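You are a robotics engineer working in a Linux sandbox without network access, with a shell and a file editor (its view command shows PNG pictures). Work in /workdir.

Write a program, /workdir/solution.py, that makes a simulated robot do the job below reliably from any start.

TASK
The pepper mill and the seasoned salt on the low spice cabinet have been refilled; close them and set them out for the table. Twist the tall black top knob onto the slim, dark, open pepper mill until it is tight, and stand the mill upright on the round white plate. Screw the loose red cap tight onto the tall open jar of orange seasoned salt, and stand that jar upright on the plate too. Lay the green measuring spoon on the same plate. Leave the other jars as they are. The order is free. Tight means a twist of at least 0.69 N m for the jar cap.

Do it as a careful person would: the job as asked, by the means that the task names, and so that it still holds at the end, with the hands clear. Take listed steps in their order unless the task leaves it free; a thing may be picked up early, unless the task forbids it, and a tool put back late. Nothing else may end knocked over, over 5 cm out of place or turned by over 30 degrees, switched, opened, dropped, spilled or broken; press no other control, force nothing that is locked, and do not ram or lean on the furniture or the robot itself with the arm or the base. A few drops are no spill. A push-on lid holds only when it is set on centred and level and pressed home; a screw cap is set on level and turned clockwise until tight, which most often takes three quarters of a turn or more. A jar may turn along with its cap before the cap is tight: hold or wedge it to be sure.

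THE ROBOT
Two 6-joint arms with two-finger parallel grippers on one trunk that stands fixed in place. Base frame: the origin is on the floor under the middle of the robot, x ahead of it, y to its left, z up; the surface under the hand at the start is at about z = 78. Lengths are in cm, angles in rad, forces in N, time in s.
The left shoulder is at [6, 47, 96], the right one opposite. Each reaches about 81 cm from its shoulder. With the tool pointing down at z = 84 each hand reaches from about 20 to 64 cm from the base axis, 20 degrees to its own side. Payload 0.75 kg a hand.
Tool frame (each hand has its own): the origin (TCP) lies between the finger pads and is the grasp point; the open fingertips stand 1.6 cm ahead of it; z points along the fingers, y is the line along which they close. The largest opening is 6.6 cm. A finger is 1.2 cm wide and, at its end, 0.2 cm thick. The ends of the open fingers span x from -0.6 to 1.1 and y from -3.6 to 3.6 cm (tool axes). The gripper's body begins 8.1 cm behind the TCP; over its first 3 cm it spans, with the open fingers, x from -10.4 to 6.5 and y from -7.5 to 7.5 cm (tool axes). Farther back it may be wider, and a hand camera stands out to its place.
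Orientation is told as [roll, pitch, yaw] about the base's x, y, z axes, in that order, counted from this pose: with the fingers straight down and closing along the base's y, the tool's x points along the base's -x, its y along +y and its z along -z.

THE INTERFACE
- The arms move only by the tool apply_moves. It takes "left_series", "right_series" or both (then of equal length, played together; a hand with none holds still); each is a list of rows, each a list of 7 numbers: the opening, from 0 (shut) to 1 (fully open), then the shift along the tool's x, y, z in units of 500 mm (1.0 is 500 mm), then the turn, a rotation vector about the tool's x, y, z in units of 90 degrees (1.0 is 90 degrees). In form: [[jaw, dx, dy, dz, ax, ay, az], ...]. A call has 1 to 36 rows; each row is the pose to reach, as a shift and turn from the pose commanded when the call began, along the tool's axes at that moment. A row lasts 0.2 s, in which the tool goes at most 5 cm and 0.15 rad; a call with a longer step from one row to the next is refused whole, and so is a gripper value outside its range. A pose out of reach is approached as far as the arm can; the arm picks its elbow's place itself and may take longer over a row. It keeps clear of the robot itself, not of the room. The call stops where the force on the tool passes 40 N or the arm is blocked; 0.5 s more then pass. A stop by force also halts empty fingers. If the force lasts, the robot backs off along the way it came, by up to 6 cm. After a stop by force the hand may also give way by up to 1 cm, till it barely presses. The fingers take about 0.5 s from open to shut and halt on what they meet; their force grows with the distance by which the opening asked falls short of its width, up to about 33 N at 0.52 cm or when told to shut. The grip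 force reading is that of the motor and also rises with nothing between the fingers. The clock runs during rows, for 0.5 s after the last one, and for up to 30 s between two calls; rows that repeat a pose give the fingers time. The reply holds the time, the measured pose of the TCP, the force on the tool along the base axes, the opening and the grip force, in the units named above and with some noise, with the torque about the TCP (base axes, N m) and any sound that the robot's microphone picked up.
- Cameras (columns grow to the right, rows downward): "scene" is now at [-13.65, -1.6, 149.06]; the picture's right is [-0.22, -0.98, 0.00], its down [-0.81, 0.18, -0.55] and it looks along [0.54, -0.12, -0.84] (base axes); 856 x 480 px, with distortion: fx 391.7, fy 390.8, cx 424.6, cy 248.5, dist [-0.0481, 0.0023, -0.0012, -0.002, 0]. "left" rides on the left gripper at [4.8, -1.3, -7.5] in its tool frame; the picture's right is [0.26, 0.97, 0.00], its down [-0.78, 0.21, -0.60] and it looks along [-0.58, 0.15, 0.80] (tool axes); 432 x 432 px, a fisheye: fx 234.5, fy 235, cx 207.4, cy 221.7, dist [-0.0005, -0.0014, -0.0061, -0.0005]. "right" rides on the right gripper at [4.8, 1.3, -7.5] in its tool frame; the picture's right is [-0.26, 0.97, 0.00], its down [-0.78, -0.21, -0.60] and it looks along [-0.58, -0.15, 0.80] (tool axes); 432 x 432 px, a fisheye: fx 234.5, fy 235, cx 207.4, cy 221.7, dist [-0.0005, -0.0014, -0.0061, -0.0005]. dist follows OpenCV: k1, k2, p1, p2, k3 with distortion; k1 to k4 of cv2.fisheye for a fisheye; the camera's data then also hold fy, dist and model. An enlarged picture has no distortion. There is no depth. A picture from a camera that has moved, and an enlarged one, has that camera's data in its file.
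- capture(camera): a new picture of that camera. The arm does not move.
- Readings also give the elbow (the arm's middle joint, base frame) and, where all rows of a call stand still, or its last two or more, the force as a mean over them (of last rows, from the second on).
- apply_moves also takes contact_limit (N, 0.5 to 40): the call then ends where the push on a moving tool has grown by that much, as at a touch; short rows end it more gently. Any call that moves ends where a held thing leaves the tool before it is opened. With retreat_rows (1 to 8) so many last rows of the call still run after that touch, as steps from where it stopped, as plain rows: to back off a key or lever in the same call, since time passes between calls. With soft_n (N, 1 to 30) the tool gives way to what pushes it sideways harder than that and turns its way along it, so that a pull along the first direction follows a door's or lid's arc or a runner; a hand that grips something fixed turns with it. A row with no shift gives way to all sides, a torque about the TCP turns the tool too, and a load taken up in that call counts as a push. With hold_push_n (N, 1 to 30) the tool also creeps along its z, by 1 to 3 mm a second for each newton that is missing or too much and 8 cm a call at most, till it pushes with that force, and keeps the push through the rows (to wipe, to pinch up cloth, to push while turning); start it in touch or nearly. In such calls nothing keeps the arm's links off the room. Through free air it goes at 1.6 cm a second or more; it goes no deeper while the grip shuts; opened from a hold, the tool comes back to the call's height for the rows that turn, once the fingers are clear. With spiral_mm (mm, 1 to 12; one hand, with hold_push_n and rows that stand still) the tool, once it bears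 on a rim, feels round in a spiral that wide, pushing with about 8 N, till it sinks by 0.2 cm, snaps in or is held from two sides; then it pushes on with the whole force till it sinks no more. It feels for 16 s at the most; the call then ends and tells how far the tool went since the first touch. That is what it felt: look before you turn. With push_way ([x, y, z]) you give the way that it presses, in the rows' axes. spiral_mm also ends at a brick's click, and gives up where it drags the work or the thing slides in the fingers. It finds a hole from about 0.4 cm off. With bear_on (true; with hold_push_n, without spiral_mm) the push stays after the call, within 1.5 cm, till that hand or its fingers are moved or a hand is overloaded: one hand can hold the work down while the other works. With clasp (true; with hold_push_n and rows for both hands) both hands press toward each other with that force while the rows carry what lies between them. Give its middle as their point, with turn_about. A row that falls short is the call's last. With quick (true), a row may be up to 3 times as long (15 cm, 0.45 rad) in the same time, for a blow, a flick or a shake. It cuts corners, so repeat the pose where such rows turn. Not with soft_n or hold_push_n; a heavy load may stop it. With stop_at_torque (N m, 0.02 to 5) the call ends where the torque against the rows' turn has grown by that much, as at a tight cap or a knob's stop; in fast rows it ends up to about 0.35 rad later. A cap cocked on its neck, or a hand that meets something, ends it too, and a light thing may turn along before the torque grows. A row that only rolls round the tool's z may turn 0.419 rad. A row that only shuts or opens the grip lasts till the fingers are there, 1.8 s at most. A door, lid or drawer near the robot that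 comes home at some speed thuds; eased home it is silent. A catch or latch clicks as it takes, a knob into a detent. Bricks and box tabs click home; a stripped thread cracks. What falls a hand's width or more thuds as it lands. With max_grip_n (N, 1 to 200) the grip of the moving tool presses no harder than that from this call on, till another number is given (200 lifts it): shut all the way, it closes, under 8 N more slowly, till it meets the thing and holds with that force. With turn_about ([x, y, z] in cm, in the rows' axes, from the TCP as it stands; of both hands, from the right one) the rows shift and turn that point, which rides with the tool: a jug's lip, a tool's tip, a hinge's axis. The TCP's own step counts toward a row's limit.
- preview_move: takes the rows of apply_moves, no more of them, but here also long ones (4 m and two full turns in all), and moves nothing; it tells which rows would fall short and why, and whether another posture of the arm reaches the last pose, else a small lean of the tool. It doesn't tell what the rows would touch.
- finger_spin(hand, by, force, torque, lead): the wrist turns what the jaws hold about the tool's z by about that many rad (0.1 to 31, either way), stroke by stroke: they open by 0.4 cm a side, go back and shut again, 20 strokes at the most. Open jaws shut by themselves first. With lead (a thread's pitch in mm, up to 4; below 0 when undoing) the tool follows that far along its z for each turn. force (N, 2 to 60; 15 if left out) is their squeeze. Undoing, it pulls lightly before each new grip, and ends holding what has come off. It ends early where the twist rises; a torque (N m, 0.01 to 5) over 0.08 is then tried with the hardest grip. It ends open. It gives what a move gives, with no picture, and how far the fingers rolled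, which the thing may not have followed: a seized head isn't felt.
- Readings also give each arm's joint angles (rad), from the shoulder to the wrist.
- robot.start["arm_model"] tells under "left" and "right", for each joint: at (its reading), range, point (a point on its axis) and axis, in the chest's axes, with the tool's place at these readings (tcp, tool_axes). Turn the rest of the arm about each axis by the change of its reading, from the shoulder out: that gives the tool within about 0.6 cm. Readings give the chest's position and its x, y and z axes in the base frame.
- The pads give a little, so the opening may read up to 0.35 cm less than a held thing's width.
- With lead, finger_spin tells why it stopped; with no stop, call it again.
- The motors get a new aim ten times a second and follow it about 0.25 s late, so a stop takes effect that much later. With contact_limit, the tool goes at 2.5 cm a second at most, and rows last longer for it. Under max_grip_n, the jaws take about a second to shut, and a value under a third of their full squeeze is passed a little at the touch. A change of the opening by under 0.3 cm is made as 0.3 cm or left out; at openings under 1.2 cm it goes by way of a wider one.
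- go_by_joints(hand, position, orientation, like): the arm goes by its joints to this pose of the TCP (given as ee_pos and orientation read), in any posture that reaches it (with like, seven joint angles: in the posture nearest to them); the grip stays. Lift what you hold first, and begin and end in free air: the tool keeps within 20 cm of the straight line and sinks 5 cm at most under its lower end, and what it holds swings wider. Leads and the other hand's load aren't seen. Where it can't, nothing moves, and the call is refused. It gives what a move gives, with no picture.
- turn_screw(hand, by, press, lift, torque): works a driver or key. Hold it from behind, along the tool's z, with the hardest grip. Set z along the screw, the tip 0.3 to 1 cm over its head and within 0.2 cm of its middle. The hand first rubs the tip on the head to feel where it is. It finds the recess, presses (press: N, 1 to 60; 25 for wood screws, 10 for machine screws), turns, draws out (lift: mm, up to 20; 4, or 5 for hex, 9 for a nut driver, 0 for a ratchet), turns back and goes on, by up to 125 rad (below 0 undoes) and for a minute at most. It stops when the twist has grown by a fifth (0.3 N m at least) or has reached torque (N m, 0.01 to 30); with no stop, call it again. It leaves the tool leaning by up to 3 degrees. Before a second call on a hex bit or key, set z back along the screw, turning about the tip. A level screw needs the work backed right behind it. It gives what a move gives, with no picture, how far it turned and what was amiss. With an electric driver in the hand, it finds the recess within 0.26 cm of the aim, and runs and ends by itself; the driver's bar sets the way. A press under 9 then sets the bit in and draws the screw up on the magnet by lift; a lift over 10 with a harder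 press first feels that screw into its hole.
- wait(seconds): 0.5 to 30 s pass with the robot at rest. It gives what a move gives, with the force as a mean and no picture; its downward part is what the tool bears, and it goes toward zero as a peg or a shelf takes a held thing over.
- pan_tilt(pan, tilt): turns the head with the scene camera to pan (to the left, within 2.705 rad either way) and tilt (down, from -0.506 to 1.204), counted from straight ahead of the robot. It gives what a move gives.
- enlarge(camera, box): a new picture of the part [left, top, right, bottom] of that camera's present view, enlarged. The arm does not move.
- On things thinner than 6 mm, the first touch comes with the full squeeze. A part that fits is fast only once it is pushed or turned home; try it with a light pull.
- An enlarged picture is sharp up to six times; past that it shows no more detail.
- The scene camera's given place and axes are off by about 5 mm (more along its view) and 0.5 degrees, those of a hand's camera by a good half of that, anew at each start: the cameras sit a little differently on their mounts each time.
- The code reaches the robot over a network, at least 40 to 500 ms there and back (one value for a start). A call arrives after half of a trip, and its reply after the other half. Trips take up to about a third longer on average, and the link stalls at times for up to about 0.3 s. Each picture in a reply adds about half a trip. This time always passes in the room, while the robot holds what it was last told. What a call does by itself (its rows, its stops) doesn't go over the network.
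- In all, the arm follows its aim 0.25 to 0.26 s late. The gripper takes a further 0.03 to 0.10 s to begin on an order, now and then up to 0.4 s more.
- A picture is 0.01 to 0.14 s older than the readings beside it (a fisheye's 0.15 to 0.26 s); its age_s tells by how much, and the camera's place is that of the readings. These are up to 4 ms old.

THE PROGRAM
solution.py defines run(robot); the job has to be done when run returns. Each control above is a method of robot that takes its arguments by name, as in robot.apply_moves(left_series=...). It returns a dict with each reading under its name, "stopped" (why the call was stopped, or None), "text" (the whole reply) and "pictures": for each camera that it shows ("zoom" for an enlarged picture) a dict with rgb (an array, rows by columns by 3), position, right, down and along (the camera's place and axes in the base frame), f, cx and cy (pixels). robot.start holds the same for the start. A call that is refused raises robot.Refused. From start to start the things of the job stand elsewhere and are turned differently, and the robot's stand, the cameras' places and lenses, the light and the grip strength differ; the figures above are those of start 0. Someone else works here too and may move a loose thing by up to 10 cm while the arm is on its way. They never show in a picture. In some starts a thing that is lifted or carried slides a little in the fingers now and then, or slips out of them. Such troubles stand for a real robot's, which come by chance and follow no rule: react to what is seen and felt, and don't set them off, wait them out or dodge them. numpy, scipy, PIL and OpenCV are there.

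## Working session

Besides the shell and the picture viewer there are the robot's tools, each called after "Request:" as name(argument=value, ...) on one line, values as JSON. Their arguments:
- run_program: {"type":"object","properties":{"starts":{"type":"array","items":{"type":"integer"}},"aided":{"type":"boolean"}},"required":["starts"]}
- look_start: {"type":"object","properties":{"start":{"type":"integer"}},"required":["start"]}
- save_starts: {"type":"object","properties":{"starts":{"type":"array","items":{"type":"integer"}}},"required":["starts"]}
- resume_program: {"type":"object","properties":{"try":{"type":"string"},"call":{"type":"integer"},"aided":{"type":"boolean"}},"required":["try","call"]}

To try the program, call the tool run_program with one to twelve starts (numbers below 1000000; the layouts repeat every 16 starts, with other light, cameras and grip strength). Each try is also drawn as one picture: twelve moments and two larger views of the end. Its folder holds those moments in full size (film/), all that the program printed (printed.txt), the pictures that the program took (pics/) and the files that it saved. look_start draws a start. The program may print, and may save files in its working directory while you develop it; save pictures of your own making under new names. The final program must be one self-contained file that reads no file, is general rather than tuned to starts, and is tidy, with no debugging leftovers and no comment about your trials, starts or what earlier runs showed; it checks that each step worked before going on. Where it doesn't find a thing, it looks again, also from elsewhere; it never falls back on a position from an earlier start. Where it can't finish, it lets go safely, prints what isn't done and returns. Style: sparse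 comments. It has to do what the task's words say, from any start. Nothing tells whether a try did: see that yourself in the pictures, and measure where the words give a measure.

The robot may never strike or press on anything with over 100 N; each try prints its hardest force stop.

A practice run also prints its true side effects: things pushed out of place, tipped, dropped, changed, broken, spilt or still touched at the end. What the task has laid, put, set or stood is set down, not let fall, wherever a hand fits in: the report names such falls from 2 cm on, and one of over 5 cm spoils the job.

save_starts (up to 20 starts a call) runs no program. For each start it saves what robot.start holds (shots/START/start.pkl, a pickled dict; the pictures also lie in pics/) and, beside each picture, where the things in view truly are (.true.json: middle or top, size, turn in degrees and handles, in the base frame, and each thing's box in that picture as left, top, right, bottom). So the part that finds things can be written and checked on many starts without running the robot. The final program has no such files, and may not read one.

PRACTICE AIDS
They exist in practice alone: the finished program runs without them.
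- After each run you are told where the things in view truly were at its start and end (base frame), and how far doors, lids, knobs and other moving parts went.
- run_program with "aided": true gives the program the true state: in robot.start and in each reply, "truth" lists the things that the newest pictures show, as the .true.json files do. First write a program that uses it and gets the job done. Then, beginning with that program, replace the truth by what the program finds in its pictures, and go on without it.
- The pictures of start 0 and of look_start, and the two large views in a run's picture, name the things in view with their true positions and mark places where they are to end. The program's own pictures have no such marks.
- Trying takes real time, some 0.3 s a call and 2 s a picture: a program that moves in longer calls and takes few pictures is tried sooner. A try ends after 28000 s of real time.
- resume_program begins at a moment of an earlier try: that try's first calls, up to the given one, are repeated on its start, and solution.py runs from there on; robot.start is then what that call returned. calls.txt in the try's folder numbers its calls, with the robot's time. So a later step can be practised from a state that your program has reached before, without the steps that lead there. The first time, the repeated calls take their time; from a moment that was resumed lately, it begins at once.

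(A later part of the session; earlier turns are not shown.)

```bash
cd /workdir && cat src/e_world.py src/f_plan.py
```

```text
# --------------------------------------------------------------- the things

def spoon_side():
    handle = [(x, 0.61 - 0.044 * x) for x in np.arange(-5.6, 3, 0.6)]
    bowl = [(4.62 - 1.4 * np.cos(a), 1.4 * np.sin(a)) for a in np.linspace(0.8, 3.0, 7)]
    return [(x, y, 0.8 + 0.11 * x) for x, y in [(-6.1, 0.15), (-6.1, 0.55)] + handle + bowl]


class Thing:
    """Something of the job. Its pose is that of the middle of its foot, with z along its axis.
    It is held at the height waist to be screwed, and at the height carry, with one of the pitches, to be moved."""

    def __init__(self, name, radius, height, body, waist=0.0, carry=0.0, pitches=(90, 60, 45)):
        self.name, self.radius, self.height, self.body = name, radius, height, body
        self.waist, self.carry, self.pitches = waist, carry, pitches
        self.pose = self.hand = self.grip = None

    @property
    def parts(self):
        return self.body

    @property
    def balls(self):
        if isinstance(self.body[0], Flat):
            return rod([-5.3, 0, 0.3], [4.6, 0, 0.8], [0.9] * 9 + [1.5])
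        count = int(self.height / self.radius * 1.5) + 1
        low = min(self.radius, self.height / 2)
        return rod(low * UP, (self.height - low) * UP, [self.radius * 1.05] * count)

    @property
    def upright(self):
        return self.pose[1][2, 2] > np.cos(12 * DEG)

    def distance(self, points):
        local = (points - self.pose[0]) @ self.pose[1]
        if isinstance(self.body[0], Flat):
            return (norm(local[..., None, :] - self.balls[:, :3]) - self.balls[:, 3]).min(-1)
        side, end = norm(local[..., :2]) - self.radius, np.abs(local[..., 2] - self.height / 2) - self.height / 2 - 0.2
        return np.hypot(np.maximum(side, 0), np.maximum(end, 0)) + np.minimum(np.maximum(side, end), 0)


class Vessel(Thing):
    """A thing that takes a top at the height seat. While it is open it shows the marks, and from above the rings
    of its mouth (height, radii, least contrast). twists: the torque that is enough for it, and the one aimed at."""

    def __init__(self, name, radius, height, body, waist, carry, top, seat, marks, mouth, twists):
        super().__init__(name, radius, height, body, waist, carry, (15, 30, 45, 60))
        self.top, self.seat, self.marks, self.mouth, self.twists = top, seat, marks, mouth, twists
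        self.closed = self.tight = False

    @property
    def top_height(self):
        return self.seat + 0.28 * (not self.tight)

    @property
    def parts(self):
        return self.body + ([part.raised(self.top_height) for part in self.top.body] if self.closed else self.marks)


WELL = 7.5
PLATE_PROFILE = ([0, WELL, 9.3, 13.5], [0.57, 0.57, 1.8, 2.55])
SPOTS = GRID[30:480:4, 80:780:4].reshape(-1, 3)
FLOOR_STEP = 0.5
FLOOR = np.stack(np.meshgrid(np.arange(16, 82, FLOOR_STEP), np.arange(-56, 38, FLOOR_STEP), [TABLE], indexing="ij"), -1)[:, :, 0]
TALLEST = 22.0


class World:
    """What stands where, and how much room that leaves."""

    def __init__(self):
        self.plate = Thing("plate", 13.5, 2.5, [Drum("pale", 13.48, 2.5, 2.5, points=60)])
        self.cap = Thing("red cap", 2.53, 2.3, [Drum("red", 2.525, 0.07, 2.26)], waist=1.3, carry=1.5)
        self.knob = Thing("knob", 1.665, 3.6, [Drum("dark", 1.665, 0.1, 3.5)], waist=2.3, carry=2.0)
        self.spoon = Thing("spoon", 0.57, 1.5, [Flat("green", spoon_side())], pitches=(90, 75, 62, 52, 42))
        self.jar = Vessel("salt jar", 2.82, 16.8, [Drum("orange", 2.84, 3.5, 10.5, "none")], waist=8.5, carry=10.8,
                          top=self.cap, seat=14.87, marks=[Drum("pale", 2.22, 16.8, 16.8)],
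                          mouth=(16.8, np.arange(1.8, 2.7, 0.1), 0.17), twists=(0.8, 1.0))
        self.mill = Vessel("pepper mill", 1.88, 12.4, [Drum("red", 1.89, 6.15, 7.39, "band")], waist=6.3, carry=6.6,
                           top=self.knob, seat=9.15, marks=[Drum("dark", 1.65, 8.5, 8.77, "top")],
                           mouth=(8.77, np.arange(1.05, 1.85, 0.1), 0.65), twists=(0.3, 0.72))
        self.things = [self.plate, self.jar, self.mill, self.cap, self.knob, self.spoon]
        self.vessels = [self.jar, self.mill]
        self.mishaps = []
        self.edge, self.back = np.zeros(FLOOR.shape[:2], np.float32), 70.0
        self.expect_anything()

    def expect_anything(self):
        self.clutter = np.zeros(FLOOR.shape[:2], np.float32)

    @property
    def loose(self):
        return [t for t in self.things if not t.hand and not any(v.closed and v.top is t for v in self.vessels)]

    def standing(self, but=()):
        return [t for t in self.loose if t.pose is not None and t is not self.plate and t not in but]

    def balls(self, but=()):
        return [ball for t in self.standing(but) if t is not self.spoon for ball in placed(t.pose, t.balls)]

    def ground(self, points, widen=0.0):
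        """Height of the cabinet top or the plate under these points."""
        if self.plate.pose is None:
            return TABLE + 0 * points[..., 0]
        out = norm(points[..., :2] - self.plate.pose[0][:2])
        return TABLE + (out < self.plate.radius + widen) * np.interp(out + widen, *PLATE_PROFILE)

    def on_plate(self, thing):
        if thing.pose is None or self.plate.pose is None or thing.hand:
            return False
        out = norm(placed(thing.pose, thing.balls)[:, :2] - self.plate.pose[0][:2]).max()
        return out < 11 if thing is self.spoon else thing.upright and out < WELL - thing.radius + 1.0

    def plate_spots(self, thing):
        """(cost, spot, yaw): the spoon lies in the middle, along an arm's way in; the jar stands left, the mill right."""
        centre = self.plate.pose[0]
        ways = [bearing(centre - shoulder(side)) for side in ("right", "left")]
        if thing is self.spoon:
            return [(abs(turn) * 2 + abs(back - 1) / 4 + abs(side + 0.8) + 2 * k,
                     centre - back * heading(way + turn) + side * heading(way + turn + np.pi / 2), way + turn + flip)
                    for k, way in enumerate(ways) for turn in (0, -0.2, 0.2, -0.4, 0.4) for back in (1, 3)
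                    for side in (-0.8, 3, -4.5) for flip in (0, np.pi)]
        way = ways[0]
        if self.on_plate(self.spoon):
            way = wrap(2 * bearing(self.spoon.pose[1][:, 0])) / 2
        best = way + (np.pi / 2 if thing is self.jar else -np.pi / 2)
        return [(3 * abs(turn) + inward, centre + (WELL - thing.radius - inward) * heading(best + turn), 0.0)
                for inward in (0.5, 2) for turn in wrap(YAWS[::2])]

    def table_spots(self, thing):
        spots = FLOOR[14:66:6, ::6].reshape(-1, 3)
        if thing is not self.spoon:
            return [(0.05 * abs(spot[0] - 32), spot, 0.0) for spot in spots]
        return [(0.05 * abs(spot[0] - 32), spot, bearing(spot - shoulder(side)) + turn + flip)
                for spot in spots for side in SIDE for turn in (0, -0.4) for flip in (0, np.pi)]

    def places(self, thing, on_plate):
        """Free places for a thing as (cost, pose): in the plate's well, or on the cabinet top."""
        spoon, found = thing is self.spoon, []
        for cost, spot, yaw in self.plate_spots(thing) if on_plate else self.table_spots(thing):
            ends = self.ground(spot + np.outer([-5.5, 4.6], heading(yaw)) * spoon, 1.0 * spoon)
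            pose = at_height(spot, ends.mean()), rz(yaw) @ ry((ends[0] - ends[1]) / 10)
            balls = placed(pose, thing.balls) if spoon else np.array([[*pose[0] + UP, thing.radius]])
            if not on_plate:
                free = np.minimum(self.lookup(self.edge, balls)[0], self.lookup(self.clutter, balls)[0] - 1) - balls[:, 3]
                if free.min() < 2 or (self.ground(balls, thing.radius + 1.2) > TABLE).any():
                    continue
            gap = min([(other.distance(balls[:, :3]) - balls[:, 3]).min() for other in self.standing([thing])] + [9])
            if gap > (0.5 if on_plate else 2.5):
                found.append((cost + 2 / (gap + 0.5), pose))
        return found

    def lookup(self, field, points):
        cells = (points[..., :2] - FLOOR[0, 0, :2]) / FLOOR_STEP
        inside = np.clip(cells, 0, np.array(field.shape) - 1)
        return sample(field, inside[..., ::-1]), norm(cells - inside) * FLOOR_STEP

    def map_clutter(self, view):
        """Find the extent of the cabinet top, and the places on it that aren't seen to be free."""
        bare = bare_top(view)
        pixels = view.project(FLOOR)
        labels = ndimage.label((sample(bare, pixels) > 0) & Sight(view).shows(FLOOR, pixels))[0]
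        cells = np.argwhere(labels == np.bincount(labels[labels > 0]).argmax())
        top = cv2.fillConvexPoly(np.zeros(labels.shape, np.uint8), cv2.convexHull(cells[:, ::-1].astype(np.int32)), 1)
        self.edge = (ndimage.distance_transform_edt(np.pad(top, 1))[1:-1, 1:-1] * FLOOR_STEP).astype(np.float32)
        self.back = FLOOR[..., 0][self.edge > 0].max()
        for thing in self.loose:
            if thing.pose is not None:
                balls = rod(0 * UP, 2.5 * UP, [15.5] * 2) if thing is self.plate else thing.balls + [0, 0, 0, 2.0]
                flat = [1, 1, 0] if thing is self.plate else 1
                hull = placed(thing.pose, balls)[:, None, :3] + balls[:, 3, None, None] * BALL_POINTS * flat
                cv2.fillConvexPoly(bare, cv2.convexHull(view.project(hull.reshape(-1, 3)).astype(np.int32)), 1)
        taken = self.edge > 1
        for height in (0, 1, 2, 3):
            taken &= sample(bare, view.project(FLOOR + height * UP)) == 0
        taken = ndimage.binary_opening(taken, np.ones((5, 5)))
        self.clutter = (ndimage.distance_transform_edt(~taken) * FLOOR_STEP).astype(np.float32)

    def room(self, balls, but=()):
        """For each ball, the room it has beyond a safe margin: from the ground, and from all else."""
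        p, r = balls[..., :3], balls[..., 3]
        x, z = p[..., 0], p[..., 2]
        near, beyond = self.lookup(self.clutter, p)
        gaps = [np.hypot(np.hypot(near, beyond), np.maximum(z - TABLE - TALLEST, 0)) - 0.7,
                np.hypot(np.maximum(x - DECK_FRONT, 0), np.maximum(z - DECK_TOP, 0)) - 1.0,
                np.minimum(self.back - 2 - x, np.hypot(np.maximum(self.back - 12 - x, 0), np.maximum(TABLE + 20 - z, 0))) - 1.0]
        gaps += [thing.distance(p) - 0.8 for thing in self.standing(but)]
        return z - self.ground(p, r / 2) - r - 0.7, np.min(gaps, 0) - r


BALL_POINTS = unit([(x, y, z) for x in range(-2, 3) for y in range(-2, 3) for z in range(-2, 3) if x or y or z])


# ----------------------------------------------------------------- planning

PAD = np.array([0.15, 0.0, 0.7])
YAWS = np.arange(0, 360, 15) * DEG
AWAY = 7.0
BASES = np.array([[6.0, 47.0, 88.0, 10.0], [6.0, -47.0, 88.0, 10.0]])


def parked(side):
    return np.array([20.0, -34.0 * SIDE[side], 113.0]), tool_axes(0.0)


def pinch(point, yaw, pitch):
    """The tool's pose with the middle of its pads at a point."""
    R = tool_axes(yaw, pitch)
    return point - R @ PAD, R


def gap_between(balls, others):
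    return (norm(balls[..., None, :3] - others[:, :3]) - others[:, 3]).min(-1) - balls[..., 3]


def cheapest(options):
    return min(options, key=lambda option: option[0], default=(np.inf, None))


class Planner:
    """Rates poses and finds ways for one arm, with a given opening and load, while the other stands still."""

    def __init__(self, world, arm, opening, load=None, grip=None, other=None):
        self.world, self.arm, self.load, self.grip = world, arm, load, grip
        self.hand = hand_balls(arm.side, opening)
        self.bare = len(self.hand)
        if load:
            self.hand = np.vstack([self.hand, placed(grip, load.balls)])
        self.other = arm.partner.balls if other is None else other

    def slack(self, path, touching=None):
        """The least room at each of these joint readings; the fingers and the load may touch one thing."""
        balls = np.array([arm_balls(self.arm, q, self.hand) for q in path])
        floor, rest = self.world.room(balls, [self.load, touching])
        if touching:
            floor[:, :N_FINGER_BALLS] += np.where(floor[:, :N_FINGER_BALLS] > -0.8, 3, 0)
            floor[:, self.bare:len(self.hand)] = 9
            if touching in self.world.standing([self.load]):
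                palm = balls[:, N_FINGER_BALLS:self.bare]
                rest[:, 0] = np.minimum(rest[:, 0], (touching.distance(palm[..., :3]) - palm[..., 3]).min(1) - 0.3)
        robot = np.minimum(gap_between(balls, self.other).min(1) - 1.0, gap_between(balls[:, :-8], BASES).min(1))
        return np.minimum(np.minimum(floor, rest).min(1), robot)

    def rate(self, poses, touching):
        """The cost of working at these poses: it grows in tight room and in awkward postures."""
        path = [self.arm.joints(pose) for pose in poses]
        if any(q is None for q in path):
            return np.inf
        path = np.array(path)
        if np.abs(path - path[0]).max() > 1.3 or (path[:, 4] * np.sign(path[0, 4])).min() < STRAIGHT_WRIST + 0.06:
            return np.inf
        slack = self.slack(path, touching).min()
        if slack < 0:
            return np.inf
        mishaps = sum(norm(p - poses[0][0]) + 8 * norm(rotvec(R.T @ poses[0][1])) < 3 for p, R in self.world.mishaps)
        return (2 * mishaps + max(2 - slack, 0) ** 2 + 8 * max(1.1 - path[:, 2].min(), 0) + 0.7 * np.abs(path[:, 3]).max() ** 2
                + 0.1 * np.abs(path[:, 5]).max() + 6 * max(0.4 - np.abs(path[:, 4]).min(), 0))

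    def route(self, goal):
        """Joint readings from where the arm is to a pose, by way of random poses if need be."""
        arm, start = self.arm, self.arm.pose
        nodes = [arm.q, arm.joints(goal)]
        if nodes[1] is None:
            return None
        end_slack, rng, legs = self.slack(nodes), np.random.default_rng(0), {}
        lean = max(self.lean(q) for q in nodes) + 10 * DEG

        def clear(path, want):
            if np.abs(np.diff(path, axis=0)).max() > 0.5 or max(self.lean(q) for q in path) > lean:
                return False
            places = np.array([forward(arm.side, q)[0] for q in path])
            ends = np.stack([norm(places - forward(arm.side, q)[0]) + 8 * np.abs(path - q).max(1) for q in nodes[:2]], 1)
            return (self.slack(path) >= np.minimum(want, (end_slack - 0.2 + 0.25 * want * np.maximum(ends - 2, 0)).min(1))).all()

        def leg(a, b, want):
            if clear(np.array([a] + arm.between(a, b, 2.0)), want):
                return [b]
            straight = self.load and arm.line(arm.pose_at(a), arm.pose_at(b))
            return straight if straight and clear(np.array([a] + straight + [b]), want) else None

        for count, want, rise in ((0, 1.5, 0), (14, 1.5, 2), (40, 1.0, 8), (60, 0.3, 14), (120, 0.0, 24)):
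            for _ in range(6 * count):
                p, R = blend(start, goal, np.clip(rng.uniform(-0.3, 1.3), 0, 1))
                p = p + rng.normal(size=3) * [1, 1, 0] * rng.uniform(0, 10) + rng.uniform(0, rise if self.load else 24) * UP
                R = rz(rng.normal() * 0.4) @ R if self.load else R @ rot(rng.normal(size=3) * rng.uniform(0, 0.4))
                q = arm.joints((p, R))
                if len(nodes) < count and q is not None and abs(q[4]) > 2 * STRAIGHT_WRIST and self.slack([q])[0] > want:
                    nodes.append(q)
            places = np.array([np.r_[forward(arm.side, q)[0], 8 * q] for q in nodes])
            lengths = norm(places[:, None] - places) + 4
            for _ in range(4 * count + 1):
                before = dijkstra(lengths, indices=0, return_predecessors=True)[1]
                if before[1] < 0:
                    break
                chain = [1]
                while chain[0]:
                    chain.insert(0, before[chain[0]])
                for i, j in zip(chain, chain[1:]):
                    if (i, j, want) not in legs:
                        legs[i, j, want] = leg(nodes[i], nodes[j], want)
                    if not legs[i, j, want]:
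                        lengths[i, j] = 0
                        break
                else:
                    return [q for i, j in zip(chain, chain[1:]) for q in legs[i, j, want] + [nodes[j]]]
        return None

    def lean(self, q):
        return angle_between(self.arm.pose_at(q)[1] @ self.grip[1][:, 2], UP) if self.load else 0.0
```

```bash
cd /workdir && cat src/g_look.py src/h_hands.py
```

```text
# ---------------------------------------------------- moving about and looking

SURVEY_POSES = [((28, 12, 105), 0, 90, 0), ((28, 10, 105), 0, 90, -80), ((32, 4, 106), -58, 65, 40),
                ((42, -8, 109), -57, 25, 160), ((32, 10, 110), -55, 5, 160), ((33, 14, 106), -50, 80, 110),
                ((45, 20, 106), 10, 80, 0)]
MIDDLE = np.array([40.0, -6.0, TABLE + 3])
STANDING = np.array([1, 1, 1e-3, 1e-4, 1e-4, 1e-4])
RESTING = np.array([1, 1, 0.3, 0.03, 0.03, 0.2])
SEATED = np.array([0.5, 0.5, 0.15, 1e-4, 1e-4, 1e-4])
SLID = np.array([0.6, 0.2, 0.6, 1e-4, 1e-4, 1e-4])
PIVOTED = np.array([0.6, 0.2, 0.6, 1e-4, 0.3, 1e-4])


class Scout:
    """Moves the arms about safely and keeps the world up to date."""

    def __init__(self, robot):
        self.rig, self.world = Rig(robot), World()
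        self.arms = list(self.rig.arms.values())

    def planner(self, arm):
        load = arm.load
        return Planner(self.world, arm, arm.reading("opening"), load, load and load.grip)

    def travel(self, arm, pose):
        route = self.planner(arm).route(pose)
        if route is None:
            raise Trouble(f"no free way for the {arm.side} hand")
        stopped = arm.follow(route, 2.2 if arm.load else 3.0)
        self.check_load(arm)
        if stopped:
            raise Trouble(f"the {arm.side} arm was stopped: {stopped}")

    def check_load(self, arm):
        thing = arm.load
        if thing and arm.reading("opening") < 1.2 * thing.radius - 0.2:
            arm.load = thing.hand = thing.pose = None
            raise Trouble(f"the {thing.name} slipped out of the {arm.side} hand")

    def park(self, arm):
        if arm.miss(parked(arm.side)) > 3:
            self.travel(arm, parked(arm.side))

    def sight(self, view):
        return Sight(view, np.vstack([arm.balls for arm in self.arms]))

    def scene_sight(self, point, times):
        view = self.rig.true_scene(self.rig.zoom(point, times))
        keep('scene', self, view)  #dbg
        return self.sight(view)

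    def hand_sight(self, arm):
        view, q = self.rig.hand_picture(arm)
        view = view.posed(*true_camera(arm.side, q, view, arm.errors))
        keep(arm.side, self, view)  #dbg
        return self.sight(view)

    def survey_poses(self, arm):
        s = -SIDE[arm.side]
        return [(np.array([x, s * y, z], float), tool_axes(s * yaw * DEG, pitch * DEG, s * roll * DEG))
                for (x, y, z), yaw, pitch, roll in SURVEY_POSES]

    def calibrate(self):
        rig = self.rig
        for arm in self.arms:
            self.park(arm)
        rig.aim_head(0.0, 0.95)
        rig.make_chart([rig.zoom([40, -5, TABLE], 2.2), rig.zoom([33, 10, TABLE], 3.8), rig.zoom([33, -16, TABLE], 3.8)])
        for arm in self.arms:
            for pose in self.survey_poses(arm):
                self.travel(arm, pose)
                rig.sight(arm, *rig.hand_picture(arm))
            self.park(arm)
        fits = rig.calibrate()
        note('calibration', np.array(fits))  #dbg

    def unhidden(self, sights, thing):
        balls = self.world.balls(but=[thing])
        balls += [ball for arm in self.arms if arm.load not in (None, thing)
                  for ball in placed(compose(arm.pose, arm.load.grip), arm.load.balls)]
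        return [sight.behind(balls) for sight in sights]

    def refit(self, thing, sights, pose, reach=0.8):
        on_top = thing is self.world.plate or self.world.ground(pose[0], thing.radius) == TABLE
        loose = STANDING if on_top and pose[1][2, 2] > 0.999 else RESTING
        if thing is self.world.spoon:
            loose = np.maximum(loose, [0, 0, 0, 0, 0, 0.2])
        return fit(sights, thing.parts, pose, loose, reach=reach, about=thing.height / 2)

    def find(self, thing, sights, toppled=False):
        """Look for a thing where it was, then anywhere. True if seen, None if its place is hidden."""
        world, sights = self.world, self.unhidden(sights, thing)
        hidden = False
        if thing.pose is not None:
            pose, share, sought = self.refit(thing, sights, thing.pose)
            if share < 0.5 or norm(pose[0] - thing.pose[0]) > 0.25: note('  refit', thing.name, pose[0], 'moved', pose[0] - thing.pose[0], f'{share:.2f}', sought)  #dbg
            if sought > 15 and (share > 0.4 or share > 0.25 and likeness(sights, thing.parts, pose[0][None], pose[1])[0] > 0.28):
                thing.pose = pose
                return True
            hidden = sought <= 15
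        spots = SPOTS[::7] if thing is world.plate else np.c_[SPOTS[:, :2], world.ground(SPOTS)]
        if world.edge.any():
            spots = spots[(world.lookup(world.edge, spots)[0] > 0)]
        if thing is world.spoon:
            stances = [[(rz(a), 0) for a in np.arange(0, 360, 6) * DEG]]
        else:
            lying = [(rz(a) @ ry(np.pi / 2), thing.radius * UP - thing.height / 2 * heading(a)) for a in np.arange(0, 360, 10) * DEG]
            stances = [[(np.eye(3), 0)]] + [lying] * (toppled and thing is not world.plate)
        for turns in stances:
            for score, pose in search(sights, thing.parts, spots, turns)[:2]:
                pose, share, sought = self.refit(thing, sights, pose, 1.0)
                score = likeness(sights, thing.parts, pose[0][None], pose[1])[0]
                note('  search', thing.name, pose[0], pose[1][:, 2], f'{score:.2f} {share:.2f}', sought)  #dbg
                if score > 0.28 and share > 0.3 and score + share > 0.68 and sought > 15:
                    thing.pose = pose
                    return True
        return None if hidden else False

    def survey(self):
        """With the hands parked, find every loose thing; where one isn't seen, look with the hands too."""
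        world = self.world
        free = [arm for arm in self.arms if not arm.load]
        for arm in free:
            self.park(arm)
        scene = self.scene_sight(MIDDLE, 1.8)
        missing = [thing for thing in world.loose if self.find(thing, [scene]) is False]
        sights = [scene]
        for arm, pose in [(arm, self.survey_poses(arm)[i]) for i in (0, 6, 2, 5) for arm in free]:
            if not missing:
                break
            self.travel(arm, pose)
            sights.append(self.hand_sight(arm))
            self.park(arm)
            missing = [thing for thing in missing if not self.find(thing, sights, toppled=True)]
        for thing in missing:
            thing.pose = None
        if len(free) == 2:
            world.map_clutter(scene.view)

    def confirm(self, thing, sight):
        """A close look at a thing that a hand is about to work on; gives the motion from where it was thought to be."""
        before = thing.pose
        if self.find(thing, [sight]):
            # One picture tells little about distance along its line of sight.
            along = unit(before[0] + thing.waist * UP - sight.view.p)
            change = thing.pose[0] - before[0]
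            if norm(change) < 2:
                thing.pose = shifted(thing.pose, -0.8 * (change @ along) * along * [1, 1, 0])
        elif not self.find(thing, [sight, self.scene_sight(before[0], 3)]):
            raise Trouble(f"the {thing.name} isn't where it was")
        if norm(thing.pose[0] - before[0]) > 1.2 or angle_between(thing.pose[1][:, 2], before[1][:, 2]) > 0.2:
            raise Trouble(f"the {thing.name} has moved")
        return compose(thing.pose, invert(before))

    def check_others(self, sights, near):
        """Make sure that what is in sight near a point still stands where it did."""
        for thing in self.world.loose:
            if thing.pose is not None and thing.distance(near) < 20:
                before = thing.pose
                if self.find(thing, sights) is False or norm(thing.pose[0] - before[0]) > 1.2:
                    raise Trouble(f"the {thing.name} has moved")

    def measure_grip(self, arm, sights):
        """See how the held thing lies in the fingers now."""
        thing, tool = arm.load, arm.pose
        sights = self.unhidden(sights, thing)
        about = (-thing.grip[0] + PAD) @ thing.grip[1][:, 2]
        fits = []
        for loose, doubt in ((SLID, 0), (PIVOTED, 0.03 if thing in self.world.vessels else 0.15)):
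            pose = compose(tool, thing.grip)
            for reach in (1.2, 0.5):
                pose, share, sought = fit(sights, thing.parts, pose, loose, tool[1], reach, about)
            fits.append((doubt - share, (pose, share)))
        pose, share = cheapest(fits)[1]
        grip = compose(invert(tool), pose)
        note('  grip', thing.name, grip[0], 'change', grip[0] - thing.grip[0], 'turn', rotvec(grip[1] @ thing.grip[1].T) / DEG, f'{share:.2f}', sought)  #dbg
        if share > 0.3:
            thing.grip = grip
        return share > 0.3


# ------------------------------------------------------- picking and placing

LIFT = 2.5
SKEWS = np.array([0, -20, 20, -40, 40]) * DEG


def opening_for(thing):
    return min(2 * thing.radius + 2.0, FULL_OPENING)


def approach(pose):
    return [pose, backed(pose, AWAY / 2), backed(pose, AWAY)]


def swung(pose, tool):
    """The pose of the spoon once the fingers have turned it square to the line along which they close."""
    skew = wrap(2 * (bearing(tool[1][:, 1]) + np.pi / 2 - bearing(pose[1][:, 0]))) / 2
    return turned(pose, rz(skew), tool[0] + tool[1] @ PAD)


def inward(arm, pose):
    """The cost of a hand that points back toward its shoulder: it has far to turn."""
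    return 2 * (1 - unit((pose[0] - shoulder(arm.side))[:2]) @ unit((pose[1][:, 2] - pose[1][:, 0])[:2]))


def outward(arm, point, within):
    """The headings that lead about away from an arm's shoulder at a point."""
    return YAWS[np.abs(wrap(YAWS - bearing(point - shoulder(arm.side)))) < within]


class Mover(Scout):

    def best_pinch(self, arm, thing, poses):
        planner = Planner(self.world, arm, opening_for(thing))
        return cheapest((planner.rate(approach(pose), thing), pose) for pose in poses)

    def picks(self, thing):
        """For each hand and each slant of it to the thing, the cheapest way to take it: (cost, arm, pose, grip)."""
        found = []
        for arm in self.arms:
            planner = Planner(self.world, arm, opening_for(thing))
            for pitch in np.array(thing.pitches) * DEG:
                if thing is self.world.spoon:
                    # Taken askew, the spoon swings into line as the fingers close.
                    point = np.array([0.8, 0, 0.3 + 0.9 * np.sin(pitch) + 0.8 * np.cos(pitch)])
                    groups = [[(4 * abs(skew), pinch(point, yaw + skew, pitch), pinch(point, yaw, pitch)) for skew in SKEWS]
                              for yaw in (0, np.pi)]
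                else:
                    groups = [[(0, pose, pose) for pose in (pinch(thing.carry * UP, yaw, pitch) for yaw in YAWS)]]
                for group in groups:
                    options = [(cost, compose(thing.pose, pose), invert(held)) for cost, pose, held in group]
                    cost, best = cheapest((cost + inward(arm, pose) + planner.rate(approach(pose), thing), (arm, pose, grip))
                                          for cost, pose, grip in options if abs(pose[1][2, 1]) < 0.15)
                    if cost < np.inf:
                        found.append((cost, *best))
        return found

    def best_place(self, arm, thing, grip, places, below=np.inf):
        """The cheapest of the places (cost, pose) for a thing held so; a round thing may be turned any way."""
        world, options = self.world, []
        empty = Planner(world, arm, opening_for(thing))
        loaded = Planner(world, arm, 2 * thing.radius, thing, grip)
        for cost, place in sorted(places, key=lambda one: one[0]):
            if cost >= min(cheapest(options)[0], below):
                break
            tool = compose(place, invert(grip))
            turns = [0.0]
            if thing is not world.spoon:
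                turns = outward(arm, place[0], np.pi if tool[1][2, 2] < -0.9 else 1.1) - bearing(tool[1][:, 2] - tool[1][:, 0])
            for turn in turns:
                pose = turned(tool, rz(turn), place[0])
                extra = empty.rate(approach(pose), thing)
                if extra < np.inf:
                    options.append((cost + extra + loaded.rate([shifted(pose, LIFT * UP)], thing), compose(pose, grip)))
        return cheapest(options)

    def plan_move(self, thing, places, picks=None):
        options = []
        for cost, arm, pick, grip in sorted(self.picks(thing) if picks is None else picks, key=lambda one: one[0]):
            extra, place = self.best_place(arm, thing, grip, places, cheapest(options)[0] - cost)
            options.append((cost + extra, (arm, pick, place)))
        return cheapest(options)

    def grasp(self, arm, thing, pose):
        self.world.mishaps.append(pose)
        arm.jaws(opening_for(thing))
        self.travel(arm, backed(pose, AWAY))
        pose = compose(self.confirm(thing, self.hand_sight(arm)), pose)
        arm.reach(backed(pose, 3.5), 1.5, 0.2)
        arm.reach(pose, 1.0)
        width = arm.jaws(0)
        note('grasp', thing.name, arm.side, 'pitch', round(np.arcsin(-pose[1][2, 2]) / DEG), 'miss', arm.pose[0] - pose[0], 'width', width, truth_of(self, thing))  #dbg
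        if not -0.55 < width - 2 * thing.radius < 0.3:
            raise Trouble(f"the {thing.name} wasn't caught")
        self.world.mishaps.pop()
        spoon = thing is self.world.spoon
        p, R = compose(invert(arm.pose), swung(thing.pose, arm.pose) if spoon else thing.pose)
        middle = p + R[:, 2] * ((PAD - p) @ R[:, 2]) * (not spoon)
        arm.load, thing.hand, thing.grip = thing, arm, (p - [0, middle[1], 0], R)

    def lift(self, arm):
        arm.go(shifted(arm.pose, LIFT * UP), 1.0, settle=0)
        self.check_load(arm)

    def release(self, arm, pose):
        """Let go of the load, which rests at this pose, and back away."""
        thing = arm.load
        arm.load, thing.hand, thing.pose = None, None, pose
        arm.jaws(opening_for(thing))
        arm.go(backed(arm.pose, AWAY), 1.0)

    def put_down(self, arm, place):
        thing = arm.load
        tool = compose(place, invert(thing.grip))
        self.world.mishaps.append(tool)
        self.travel(arm, shifted(tool, LIFT * UP))
        sights = [self.hand_sight(arm), self.scene_sight(place[0] + 4 * UP, 2.5)]
        self.measure_grip(arm, sights)
        self.check_others(sights, place[0])
        tool = compose(place, invert(thing.grip))
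        arm.reach(shifted(tool, 0.8 * UP), 0.8, 0.15)
        arm.go(shifted(tool, -0.3 * UP), 0.3)
        note('put', thing.name, place[0], 'miss', arm.pose[0] - tool[0], truth_of(self, thing))  #dbg
        self.check_load(arm)
        self.world.mishaps.pop()
        self.release(arm, place)
        note('  ->', truth_of(self, thing))  #dbg

    def move(self, thing, arm, pick, place):
        self.grasp(arm, thing, pick)
        self.lift(arm)
        self.put_down(arm, place)
```

```bash
cd /workdir && cat src/i_screw.py src/z_job.py; cat dev/dbg.py dev/wrap.py dev/common.py dev/t30.py dev/t10.py
```

```text
# ---------------------------------------------------- closing the two vessels

DIP = 0.55
STRAIN = 0.24


def over_top(point, yaw):
    """The tool pointing down, with its axis and its pads at a point."""
    return point + PAD[2] * UP, tool_axes(yaw)


def slanted(level, rim, top, way, slant, out, up):
    """The pose level with the top's rim dipped toward a way, then shifted along that way and up."""
    dip = rot(np.cross(UP, way) * slant * np.arcsin(DIP / (top.radius - 0.1)))
    return shifted(turned(level, dip, rim), out * way + up * UP)


def at_stop(vessel, twists):
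    """The twist is as aimed at, or the top has been under strain for so many steps that something slips."""
    return twists[-1] >= vessel.twists[1] or sum(twist > STRAIN for twist in twists) >= 10


class Screwer(Mover):

    def plan_capping(self, vessel):
        top, foot, options = vessel.top, vessel.pose[0], []
        for arm in self.arms:
            pick_cost, pick = self.best_pinch(arm, top, [compose(top.pose, over_top(top.waist * UP, yaw)) for yaw in YAWS])
            if pick_cost == np.inf:
                continue
            empty = Planner(self.world, arm, opening_for(top))
            loaded = Planner(self.world, arm, 2 * top.radius, top, compose(invert(pick), top.pose))
            way = unit((shoulder(arm.side) - foot) * [1, 1, 0])
            for yaw in YAWS:
                on, level = (over_top(foot + (height + top.waist) * UP, yaw) for height in (vessel.seat, vessel.height))
                cost = empty.rate([on, level, backed(on, AWAY)], vessel)
                if cost < np.inf:
                    hook = slanted(level, foot + vessel.height * UP, top, way, 1, 0.4, 0)
                    aside = shifted(level, 3 * UP - on[1] @ (hand_balls(arm.side, 0)[-1, :3] * [0.9, 1, 0]))
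                    options.append((pick_cost + cost + loaded.rate([hook, aside], vessel), (arm, pick, aside, way)))
        return cheapest(options)

    def find_mouth(self, arm, vessel):
        """With the hand's camera right above a vessel: where its rim is, and how the top lies in the fingers."""
        sight = self.hand_sight(arm)
        self.measure_grip(arm, [sight])
        self.check_load(arm)
        height, radii, clear = vessel.mouth
        centre, contrast = centre_of_rings(sight.view, vessel.pose[0] + height * UP, radii)
        note('  rings', centre - vessel.pose[0], f'{contrast:.2f}')  #dbg
        if contrast > clear:
            vessel.pose = centre - height * UP, vessel.pose[1]
        else:
            self.confirm(vessel, self.scene_sight(vessel.pose[0] + 6 * UP, 4))
        return vessel.pose[0] + vessel.height * UP

    def ease_on(self, arm, vessel, rim, level, way):
        """Hook the top's rim over the neck at a slant, which centres the neck in it; then level and lower it."""
        top, depth = vessel.top, vessel.height - vessel.top_height
        for up in (1.4, 0.75):
            arm.reach(slanted(level, rim, top, way, 1, 0.4, up), 0.7, 0.1)
        for slant, out, up in ((1, 0.35, 0.25), (1, -0.2, 0.05), (0.5, -0.2, -0.25), (0, -0.15, -0.6)):
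            arm.go(slanted(level, rim, top, way, slant, out, up), 0.25)
        for sink in (1.2, depth + 0.2):
            arm.go(shifted(level, -sink * UP), 0.25)
            sunk = level[0][2] - arm.pose[0][2]
            note('   ', f'{sink:.1f}', arm.pose[0] - level[0], truth_of(self, top, vessel))  #dbg
            if sunk < sink - 0.4:
                break
        self.check_load(arm)
        return sunk > depth - 0.5

    def put_on(self, vessel, arm, pick, aside, way):
        top = vessel.top
        self.grasp(arm, top, pick)
        self.lift(arm)
        self.travel(arm, aside)
        for _ in range(5):
            rim = self.find_mouth(arm, vessel)
            R = aside[1] @ top.grip[1]
            level = compose((rim, turn_onto(R[:, 2], UP) @ R), invert(top.grip))
            if self.ease_on(arm, vessel, rim, level, way):
                vessel.closed = True
                return self.release(arm, top.pose)
            arm.go((at_height(arm.pose[0], level[0][2] + 1.5), arm.pose[1]), 0.5)
            arm.reach(aside, 1.5, 0.3)
        raise Trouble(f"the {top.name} wouldn't go onto the {vessel.name}")

    def plan_tightening(self, vessel):
        top, foot, options = vessel.top, vessel.pose[0], []
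        point = foot + (vessel.seat + top.waist) * UP
        for twister, pitch in [(arm, pitch * DEG) for arm in self.arms for pitch in (10, 20)]:
            holder = twister.partner
            yaws = bearing(foot - shoulder(twister.side)) + np.arange(150, -151, -15) * DEG
            if twister.joints(backed(over_top(point, yaws[10]), AWAY)) is None:
                continue
            holds = [pinch(foot + vessel.waist * UP, yaw, pitch) for yaw in outward(holder, foot, 1.1)]
            cost, hold = self.best_pinch(holder, vessel, holds)
            if cost == np.inf:
                continue
            other = arm_balls(holder, holder.joints(hold), hand_balls(holder.side, 2 * vessel.radius))
            twisting = Planner(self.world, twister, opening_for(top), other=other)
            costs = np.array([twisting.rate(approach(over_top(point, yaw)), vessel) for yaw in yaws])
            runs, count = ndimage.label(costs < costs.min() + 3)
            for run in (np.flatnonzero(runs == k + 1) for k in range(count)):
                if len(run) > 4:
                    first, last = yaws[run[[0, -1]]]
                    options.append((cost + costs[run].mean() / 2 + 8 / len(run), (twister, hold, first, first - last)))
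        return cheapest(options)

    def find_top(self, twister, vessel):
        """The point on the top's axis where the pads belong."""
        top = vessel.top
        seated = compose(vessel.pose, (vessel.top_height * UP, np.eye(3)))
        pose, share, sought = fit([self.hand_sight(twister)], top.parts, seated, SEATED, reach=0.9)
        note('  top', pose[0] - seated[0], f'{share:.2f}', sought)  #dbg
        return (pose if share > 0.3 else seated)[0] + (top.waist - 0.2) * UP

    def stroke(self, twister, vessel, sweep, idle, twists):
        """Grip the top and turn it step by step, noting the twists felt; then let go. Gives the angle turned."""
        width = twister.jaws(0)
        note('stroke', width, twister.reading('grasp_force'), f'idle {idle:.2f}', truth_of(self, vessel.top, vessel))  #dbg
        if not -0.4 < width - 2 * vessel.top.radius < 0.3:
            raise Trouble(f"the {vessel.top.name} wasn't caught")
        twister.bear(0.4)
        places, turn = [arm.pose[0] for arm in self.arms], 0.0
        while turn < sweep - 9 * DEG and not at_stop(vessel, twists):
            step = (10 if max(twists[-3:]) < STRAIN / 2 else 3) * DEG
            stopped = twister.roll(step, 0.09)
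            turn += step
            twists.append(twister.reading("ft_torque")[2] - idle)
            drift = max(norm((arm.pose[0] - p)[:2]) for arm, p in zip(self.arms, places))
            if twists[-1] > 0.22: note(f'  {turn / DEG:.0f} {twists[-1]:.2f} drift {drift:.2f}', brief(self, vessel.top, vessel))  #dbg
            if stopped or drift > 0.6:
                break
        twister.bear(0)
        twister.jaws(opening_for(vessel.top))
        return turn

    def tighten(self, vessel, twister, hold, first, sweep):
        top, holder = vessel.top, twister.partner
        self.grasp(holder, vessel, hold)
        holder.bear(0.8)
        twister.jaws(opening_for(top))
        self.travel(twister, backed(over_top(vessel.pose[0] + (vessel.seat + top.waist) * UP, first), AWAY))
        start = over_top(self.find_top(twister, vessel), first)
        idle = twister.roll_friction()
        twister.reach(backed(start, 3), 1.5, 0.15)
        twists, total = [0.0], 0.0
        for _ in range(12):
            twister.reach(start, 0.8)
            turn = self.stroke(twister, vessel, sweep, idle, twists)
            total += turn
            if at_stop(vessel, twists) or total > 4 * np.pi:
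                break
            twister.roll(-turn)
        vessel.tight = at_stop(vessel, twists) and max(twists) >= vessel.twists[0]
        twister.go(backed(twister.pose, AWAY), 1.2)
        self.park(twister)
        self.release(holder, vessel.pose)
        note('  ->', vessel.tight, round(total / DEG), truth_of(self, top, vessel))  #dbg
        if not vessel.tight:
            raise Trouble(f"the {top.name} didn't come tight")


# ------------------------------------------------------------------ the job

EASY = 8.0
BLOCKED = 14.0


class Job(Screwer):

    def undone(self):
        """What is left to do, as (step, thing), in the order preferred."""
        world = self.world
        steps = [("lay", world.spoon)] * (not world.on_plate(world.spoon))
        steps += [("close", vessel) for vessel in world.vessels if not vessel.closed]
        for vessel in world.vessels[::-1]:
            steps += [("tighten", vessel)] * (not vessel.tight) + [("stand", vessel)] * (not (vessel.tight and world.on_plate(vessel)))
        return steps

    def plan(self, step, thing):
        """The cost of a step as things stand, and how to do it."""
        world = self.world
        if thing.pose is not None:
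            if step == "close" and thing.upright and thing.top.pose is not None and thing.top.upright:
                return self.plan_capping(thing)
            if step == "tighten" and thing.upright and thing.closed:
                return self.plan_tightening(thing)
            if (step == "lay" or step == "stand" and thing.tight) and world.plate.pose is not None:
                return self.plan_move(thing, world.places(thing, on_plate=True))
        return np.inf, None

    def next_step(self, steps, below):
        """The first of the steps that costs less than that; the spoon goes onto the plate before the vessels."""
        for step, thing in steps:
            if step != "stand" or steps[0][0] != "lay" or below == np.inf:
                cost, how = self.plan(step, thing)
                if cost < below:
                    return cost, (step, thing, how)
        return np.inf, None

    def outlook(self, without=None):
        """The cost of all that is left, played through in thought without making way again."""
        real, self.world = self.world, copy.deepcopy(self.world)
        steps, total = self.undone(), 0.0
        if without:
            gone = self.world.things[real.things.index(without)]
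            gone.pose = None
            steps = [(step, thing) for step, thing in steps if thing is not gone]
            for vessel in self.world.vessels:
                vessel.closed |= gone in (vessel, vessel.top)
            steps = [(step, thing) for step, thing in steps if step != "close" or not thing.closed]
        while (found := self.next_step(steps, EASY))[1]:
            cost, (step, thing, how) = found
            total += cost
            steps.remove((step, thing))
            if step == "close":
                thing.closed = True
            elif step == "tighten":
                thing.tight = True
            else:
                thing.pose = how[2]
        self.world = real
        return total + BLOCKED * len(steps)

    def plan_making_way(self):
        """The move of one thing to another place on the cabinet that helps most."""
        world, options = self.world, []
        left = [thing for _, thing in self.undone()]
        movable = [(self.outlook(thing), thing) for thing in world.standing() if thing in left or not world.on_plate(thing)]
        for least, thing in sorted(movable, key=lambda one: one[0]):
            home, picks, tried = thing.pose, self.picks(thing), 0
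            for place in sorted(world.places(thing, on_plate=False), key=lambda one: one[0]) if picks else ():
                if cheapest(options)[0] < least + 14 or tried == 25:
                    break
                cost, how = self.plan_move(thing, [place], picks)
                if cost < EASY + 4:
                    thing.pose, tried = how[2], tried + 1
                    options.append((0.5 * cost + self.outlook() - 20 * (home[1][2, 2] < 0.9), ("move", thing, how)))
                    thing.pose = home
        return cheapest(options)

    def choose(self):
        easy = self.next_step(self.undone(), EASY)[1]
        if easy:
            return easy
        hard = self.next_step(self.undone(), np.inf)[1]
        cost, move = self.plan_making_way()
        note('make way', move and (move[1].name, move[2][0].side, move[2][2][0]), f'{cost:.1f} from {self.outlook():.1f}')  #dbg
        if move and (not hard or cost < self.outlook() - 2):
            return move
        if not hard:
            raise Trouble("no way to go on")
        return hard

    def do(self, step, thing, how):
        note('STEP', self.rig.readings['t'], step, thing.name)  #dbg
        {"close": self.put_on, "tighten": self.tighten}.get(step, self.move)(thing, *how)

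    def empty_hands(self):
        """After a mishap: let go of what stands, set down what hangs, and back away."""
        world = self.world
        for arm in sorted(self.arms, key=lambda arm: -arm.pose[0][2]):
            thing = arm.load
            if thing is None:
                if self.planner(arm).slack([arm.q])[0] < 0:
                    arm.jaws(arm.reading("opening") + 2.0 * (arm.opening == 0))
                    arm.go(backed(arm.pose, AWAY), 1.0)
                continue
            pose = compose(arm.pose, thing.grip)
            if pose[0][2] - world.ground(pose[0]) < 0.7:
                self.release(arm, pose)
                continue
            self.survey()
            ready = (thing in world.vessels and thing.tight or thing is world.spoon) and world.plate.pose is not None
            places = world.places(thing, True) * ready + [(cost + EASY, pose) for cost, pose in world.places(thing, False)]
            cost, place = self.best_place(arm, thing, thing.grip, places)
            if cost == np.inf:
                raise Trouble(f"no place for the {thing.name}")
            self.put_down(arm, place)

    def work(self):
        self.calibrate()
        troubles = 0
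        for _ in range(40):
            try:
                self.empty_hands()
                self.survey()
                if not self.undone() or troubles > 10:
                    break
                self.do(*self.choose())
            except Trouble as trouble:
                print(trouble)
                note('TROUBLE', self.rig.readings['t'], trouble)  #dbg
                troubles += 1
        for step, thing in self.undone():
            print(f"not done: {step} the {thing.name}")


def run(robot):
    Job(robot).work()


import pickle, time
np.set_printoptions(precision=2, suppress=True, linewidth=220)
LOG = []
AIDED = []
NOTES = open('notes.txt', 'w')
def note(*a): print(*a, file=NOTES, flush=True)
def keep(tag, job, view):
    r = job.rig.readings
    LOG.append(dict(tag=tag, view=dict(view.__dict__), t=r['t'], balls=np.vstack([a.balls for a in job.arms]), tools={a.side: a.pose for a in job.arms},
                    poses={t.name: compose(t.hand.pose, t.grip) if t.hand else t.pose for t in job.world.things}, truth=r.get('truth')))
def dump(): pickle.dump(LOG, open('log.pkl', 'wb'))
NAMES = {'peppercorns jar': 'pepper mill', 'seasoned salt jar': 'salt jar', 'dinner plate': 'plate', 'teaspoon measure': 'spoon'}
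def truths(job):
    if 'truth' not in job.rig.robot.start: return {}
    out = {}
    for t in job.rig.call('capture', camera='scene').get('truth', []):
        n = t['name']
        if n == 'jar cap' and t['centre'][1] > -30 + 0 * t['centre'][0]: n = {(51, 23): 'red cap', (50, 23): 'red cap', (33, 36): 'knob'}.get((int(round(10 * t['size'][0])), int(round(10 * t['size'][2]))), 'other')
        out[NAMES.get(n, n)] = t
    return out
def truth_of(job, *things):
    T = truths(job)
    return ' | '.join(f"{t.name} {T[t.name]['centre']} yaw {T[t.name]['yaw']:.0f} tilt {T[t.name]['tilt']}" for t in things if t.name in T)
def state(arm):
    p, R = arm.pose
    return f"{arm.side} p {p} yaw {bearing(-R[:,0] + R[:,2])/DEG:.0f} F {arm.reading('force')} Tz {arm.reading('ft_torque')[2]} o {arm.reading('opening')}"
TRACE = []
def trace(rig, name, arguments, reply):
    if 'left_ee_pos' in reply:
        TRACE.append(dict(name=name, t=reply['t'], q={s: reply[f'{s}_joint angles'] for s in SIDE}, text=reply['text'][-330:], cmd={s: getattr(a, 'commanded', None) for s, a in getattr(rig, 'arms', {}).items()}))
        for line in reply['text'].split('\n'):
            if 'out of reach' in line or 'sound' in line or 'heard' in line or 'stopped' in line or 'slip' in line: note('  !!', reply['t'], name, line[:170])
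def dump(): pickle.dump(LOG, open('log.pkl', 'wb')); pickle.dump(TRACE, open('trace.pkl', 'wb'))
def brief(job, top, vessel):
    T = truths(job); a, b = T.get(top.name, {}), T.get(vessel.name, {})
    return f"top {a.get('yaw')} z {a.get('centre', [0,0,0])[2]} ves {b.get('yaw')} tilt {b.get('tilt')}"
plain_run = run
def run(robot):
    try: plain_run(robot)
    finally: dump()
import json,pickle,glob,sys
from PIL import Image
for f in sorted(glob.glob('/workdir/src/[a-z]_*.py')): exec(compile(open(f).read(),f,'exec'))
np.set_printoptions(precision=2,suppress=True,linewidth=200)
def loadpic(path):
    d=json.load(open(path+'.json')); d['rgb']=np.array(Image.open(path+'.png').convert('RGB')); return View(d)
def asview(d):
    v=object.__new__(View); v.__dict__.update(d); return v
def save(im,name='dev/z.png'): Image.fromarray(np.clip(im,0,255).astype('uint8')).save(name)
def loadrun(name):
    L=pickle.load(open(f'/workdir/runs/{name}/log.pkl','rb'))
    for l in L: l['view']=asview(l['view'])
    return L
def truthof(r):
    out={}
    for t in r['truth']:
        n=t['name']
        if n=='jar cap': n={51:'cap',50:'cap',33:'knob'}.get(int(round(10*t['size'][0])),'other')
        out[{'peppercorns jar':'mill','seasoned salt jar':'salt','dinner plate':'plate','teaspoon measure':'spoon'}.get(n,n)]=t
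    return out
def montage(ims,cols,scale=1):
    ims=[cv2.resize(np.clip(i,0,255).astype('uint8'),None,fx=scale,fy=scale,interpolation=cv2.INTER_AREA) for i in ims]
    ims=[i if i.ndim==3 else np.dstack([i]*3) for i in ims]
    h=max(i.shape[0] for i in ims); w=max(i.shape[1] for i in ims)
    out=np.zeros((h*((len(ims)+cols-1)//cols),w*cols,3),'uint8')
    for k,i in enumerate(ims): out[k//cols*h:k//cols*h+i.shape[0],k%cols*w:k%cols*w+i.shape[1]]=i
    return out
S9=[0,1,2,3,5,7,9,11,12,15]
exec(open('dev/t20.py').read().split("if __name__")[0]); exec(open('dev/t10.py').read().split("exec(open('dev/common.py').read())")[1])
def world_for(s):
    T=truth_start(s); pl=np.array(T['plate']['centre'][:2])
    base=min(S9,key=lambda b: (b!=s)+norm(np.array(truth_start(b)['cap']['centre'][:2])-T['cap']['centre'][:2]))
    job=offline(base); W=job.world
    if base!=s:
        off=W.plate.pose[0]-[*truth_start(base)['plate']['centre'][:2],TABLE]
        for t,n in zip(W.things,('plate','salt','mill','cap','knob','spoon')):
            t.pose=(np.array([*T[n]['centre'][:2],TABLE])+off,rz(T[n]['yaw']*DEG*(n=='spoon')))
    return job
def setq(arm,q,o=None):
    arm.rig.readings[f'{arm.side}_joint angles']=np.insert(q,2,0)
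    if o is not None: arm.rig.readings[f'{arm.side}_opening']=o
def fly(job,arm,pose,tag):
    t0=time.time(); r=job.planner(arm).route(pose)
    if r is None:
        P=job.planner(arm); ends=[arm.q,arm.joints(pose)]; path=arm.between(*ends,2.0)
        print('\n  NO ROUTE',tag,*ends,P.slack(ends),'lean',np.round(max(P.lean(q) for q in path)/DEG),'slack',P.slack(path).min(),arm.pose[0],pose[0])
    elif time.time()-t0>4: print(f'  (slow route {tag} {time.time()-t0:.0f}s {len(r)})',end=' ')
    setq(arm,arm.joints(pose))
def vgrasp(job,arm,thing,pose):
    setq(arm,arm.q,opening_for(thing)); fly(job,arm,backed(pose,AWAY),'to '+thing.name); setq(arm,arm.joints(pose),2*thing.radius)
    arm.load,thing.hand,thing.grip=thing,arm,compose(invert(pose),thing.pose)
    if thing is job.world.spoon: thing.grip=compose(invert(pose),swung(thing.pose,pose))
def vrelease(job,arm,tool):
    thing=arm.load; thing.pose=compose(tool,thing.grip); arm.load=thing.hand=None
    setq(arm,arm.joints(backed(tool,AWAY)),opening_for(thing)); fly(job,arm,parked(arm.side),'park')
def vmove(self,thing,arm,pick,place):
    print(f'[{thing.name} {arm.side} p{np.arcsin(-pick[1][2,2])/DEG:.0f} -> {np.round(place[0][:2]-(self.world.plate.pose[0][:2] if place[0][2]>78.2 else 0))}{"P" if place[0][2]>78.2 else ""}]',end=' ')
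    vgrasp(self,arm,thing,pick); setq(arm,arm.joints(shifted(pick,LIFT*UP))); tool=compose(place,invert(thing.grip))
    fly(self,arm,shifted(tool,LIFT*UP),'carry'); vrelease(self,arm,tool)
def vput(self,vessel,arm,pick,aside,way):
    top=vessel.top
    print(f'[close {vessel.name} {arm.side}]',end=' ')
    vgrasp(self,arm,top,pick); setq(arm,arm.joints(shifted(pick,LIFT*UP))); fly(self,arm,aside,'carry top'); vessel.closed=True
    vrelease(self,arm,(vessel.pose[0]+(vessel.seat+top.waist+0.7)*UP,aside[1]))
def vtight(self,vessel,tw,hold,first,sweep):
    print(f'[tighten {vessel.name} {tw.side} {sweep/DEG:.0f}]',end=' ')
    vgrasp(self,tw.partner,vessel,hold); setq(tw,tw.q,opening_for(vessel.top))
    fly(self,tw,backed(over_top(vessel.pose[0]+(vessel.seat+vessel.top.waist)*UP,first),AWAY),'twister'); fly(self,tw,parked(tw.side),'twister park')
    vessel.tight=True; vrelease(self,tw.partner,hold)
Job.move=vmove; Job.put_on=vput; Job.tighten=vtight
def note(*a): pass
def play(job):
    t0=time.time(); job.rig.readings['t']=0
    for k in range(14):
        if not job.undone(): break
        try: job.do(*job.choose())
        except Trouble as e: print('TROUBLE',e,[(a,b.name) for a,b in job.undone()]); break
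    print(f'steps {k} {time.time()-t0:.0f}s',flush=True)
if sys.argv[0].endswith('t30.py'):
  for s in map(int,sys.argv[1:]):
    print(s,end=': '); play(world_for(s))
exec(open('dev/common.py').read())
class FakeArm:
    def __init__(s,side,errors): s.side=side; s.errors=errors
    pose_at=Arm.pose_at
def sights_of(L):
    err=[l for l in L if l['tag']=='scene'][0]['errors']; out=[]
    for l in L:
        balls=[arm_balls(FakeArm(s,err[s]), l['q'] if l.get('side')==s else np.delete(l['r'][f'{s}_joint angles'],2), hand_balls(s,6.6)) for s in SIDE]
        S=Sight(l['view'],np.vstack(balls)); S.tag=l['tag']; out.append(S)
    return out
def draw(S,parts,pose,pad=20,size=300,reach=0.15):
    im=S.view.rgb.copy(); P=[];E=[]
    for part in parts:
        _,px,n,sc,ok=(a[0] for a in outline_in(S,part,pose[0][None],pose[1])); P+=list(px[ok]); E+=list(edges(S,part,pose,reach)[2])
    if len(P)<5: return None
    P=np.array(P); c=(P.min(0)+P.max(0))/2; h=np.ptp(P,axis=0).max()/2*1.25+4; k=size/(2*h)
    im=im*np.where(S.depth<900,0.75,1)[...,None]+np.where(S.depth<900,25,0)[...,None]*np.array([0,0.3,1])
    im=cv2.warpAffine(im.astype('uint8'),np.array([[k,0,(h-c[0])*k],[0,k,(h-c[1])*k]]),(size,size),flags=cv2.INTER_CUBIC)
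    for p in P: cv2.circle(im,tuple(np.round((p-c+h)*k).astype(int).tolist()),2,(0,255,255),-1)
    for p in E: cv2.circle(im,tuple(np.round((p-c+h)*k).astype(int).tolist()),1,(255,255,0),-1)
    return im
def truth_start(s):
    T={}
    for f in sorted(glob.glob(f'shots/{s%16}/pics/*.true.json')):
        d=json.load(open(f)); d=d if isinstance(d,list) else d.get('things',d)
        T.update({k:v for k,v in truthof({'truth':[t for t in d if t['name']!='jar cap' or t['centre'][2]<81]}).items()})
    return T
```

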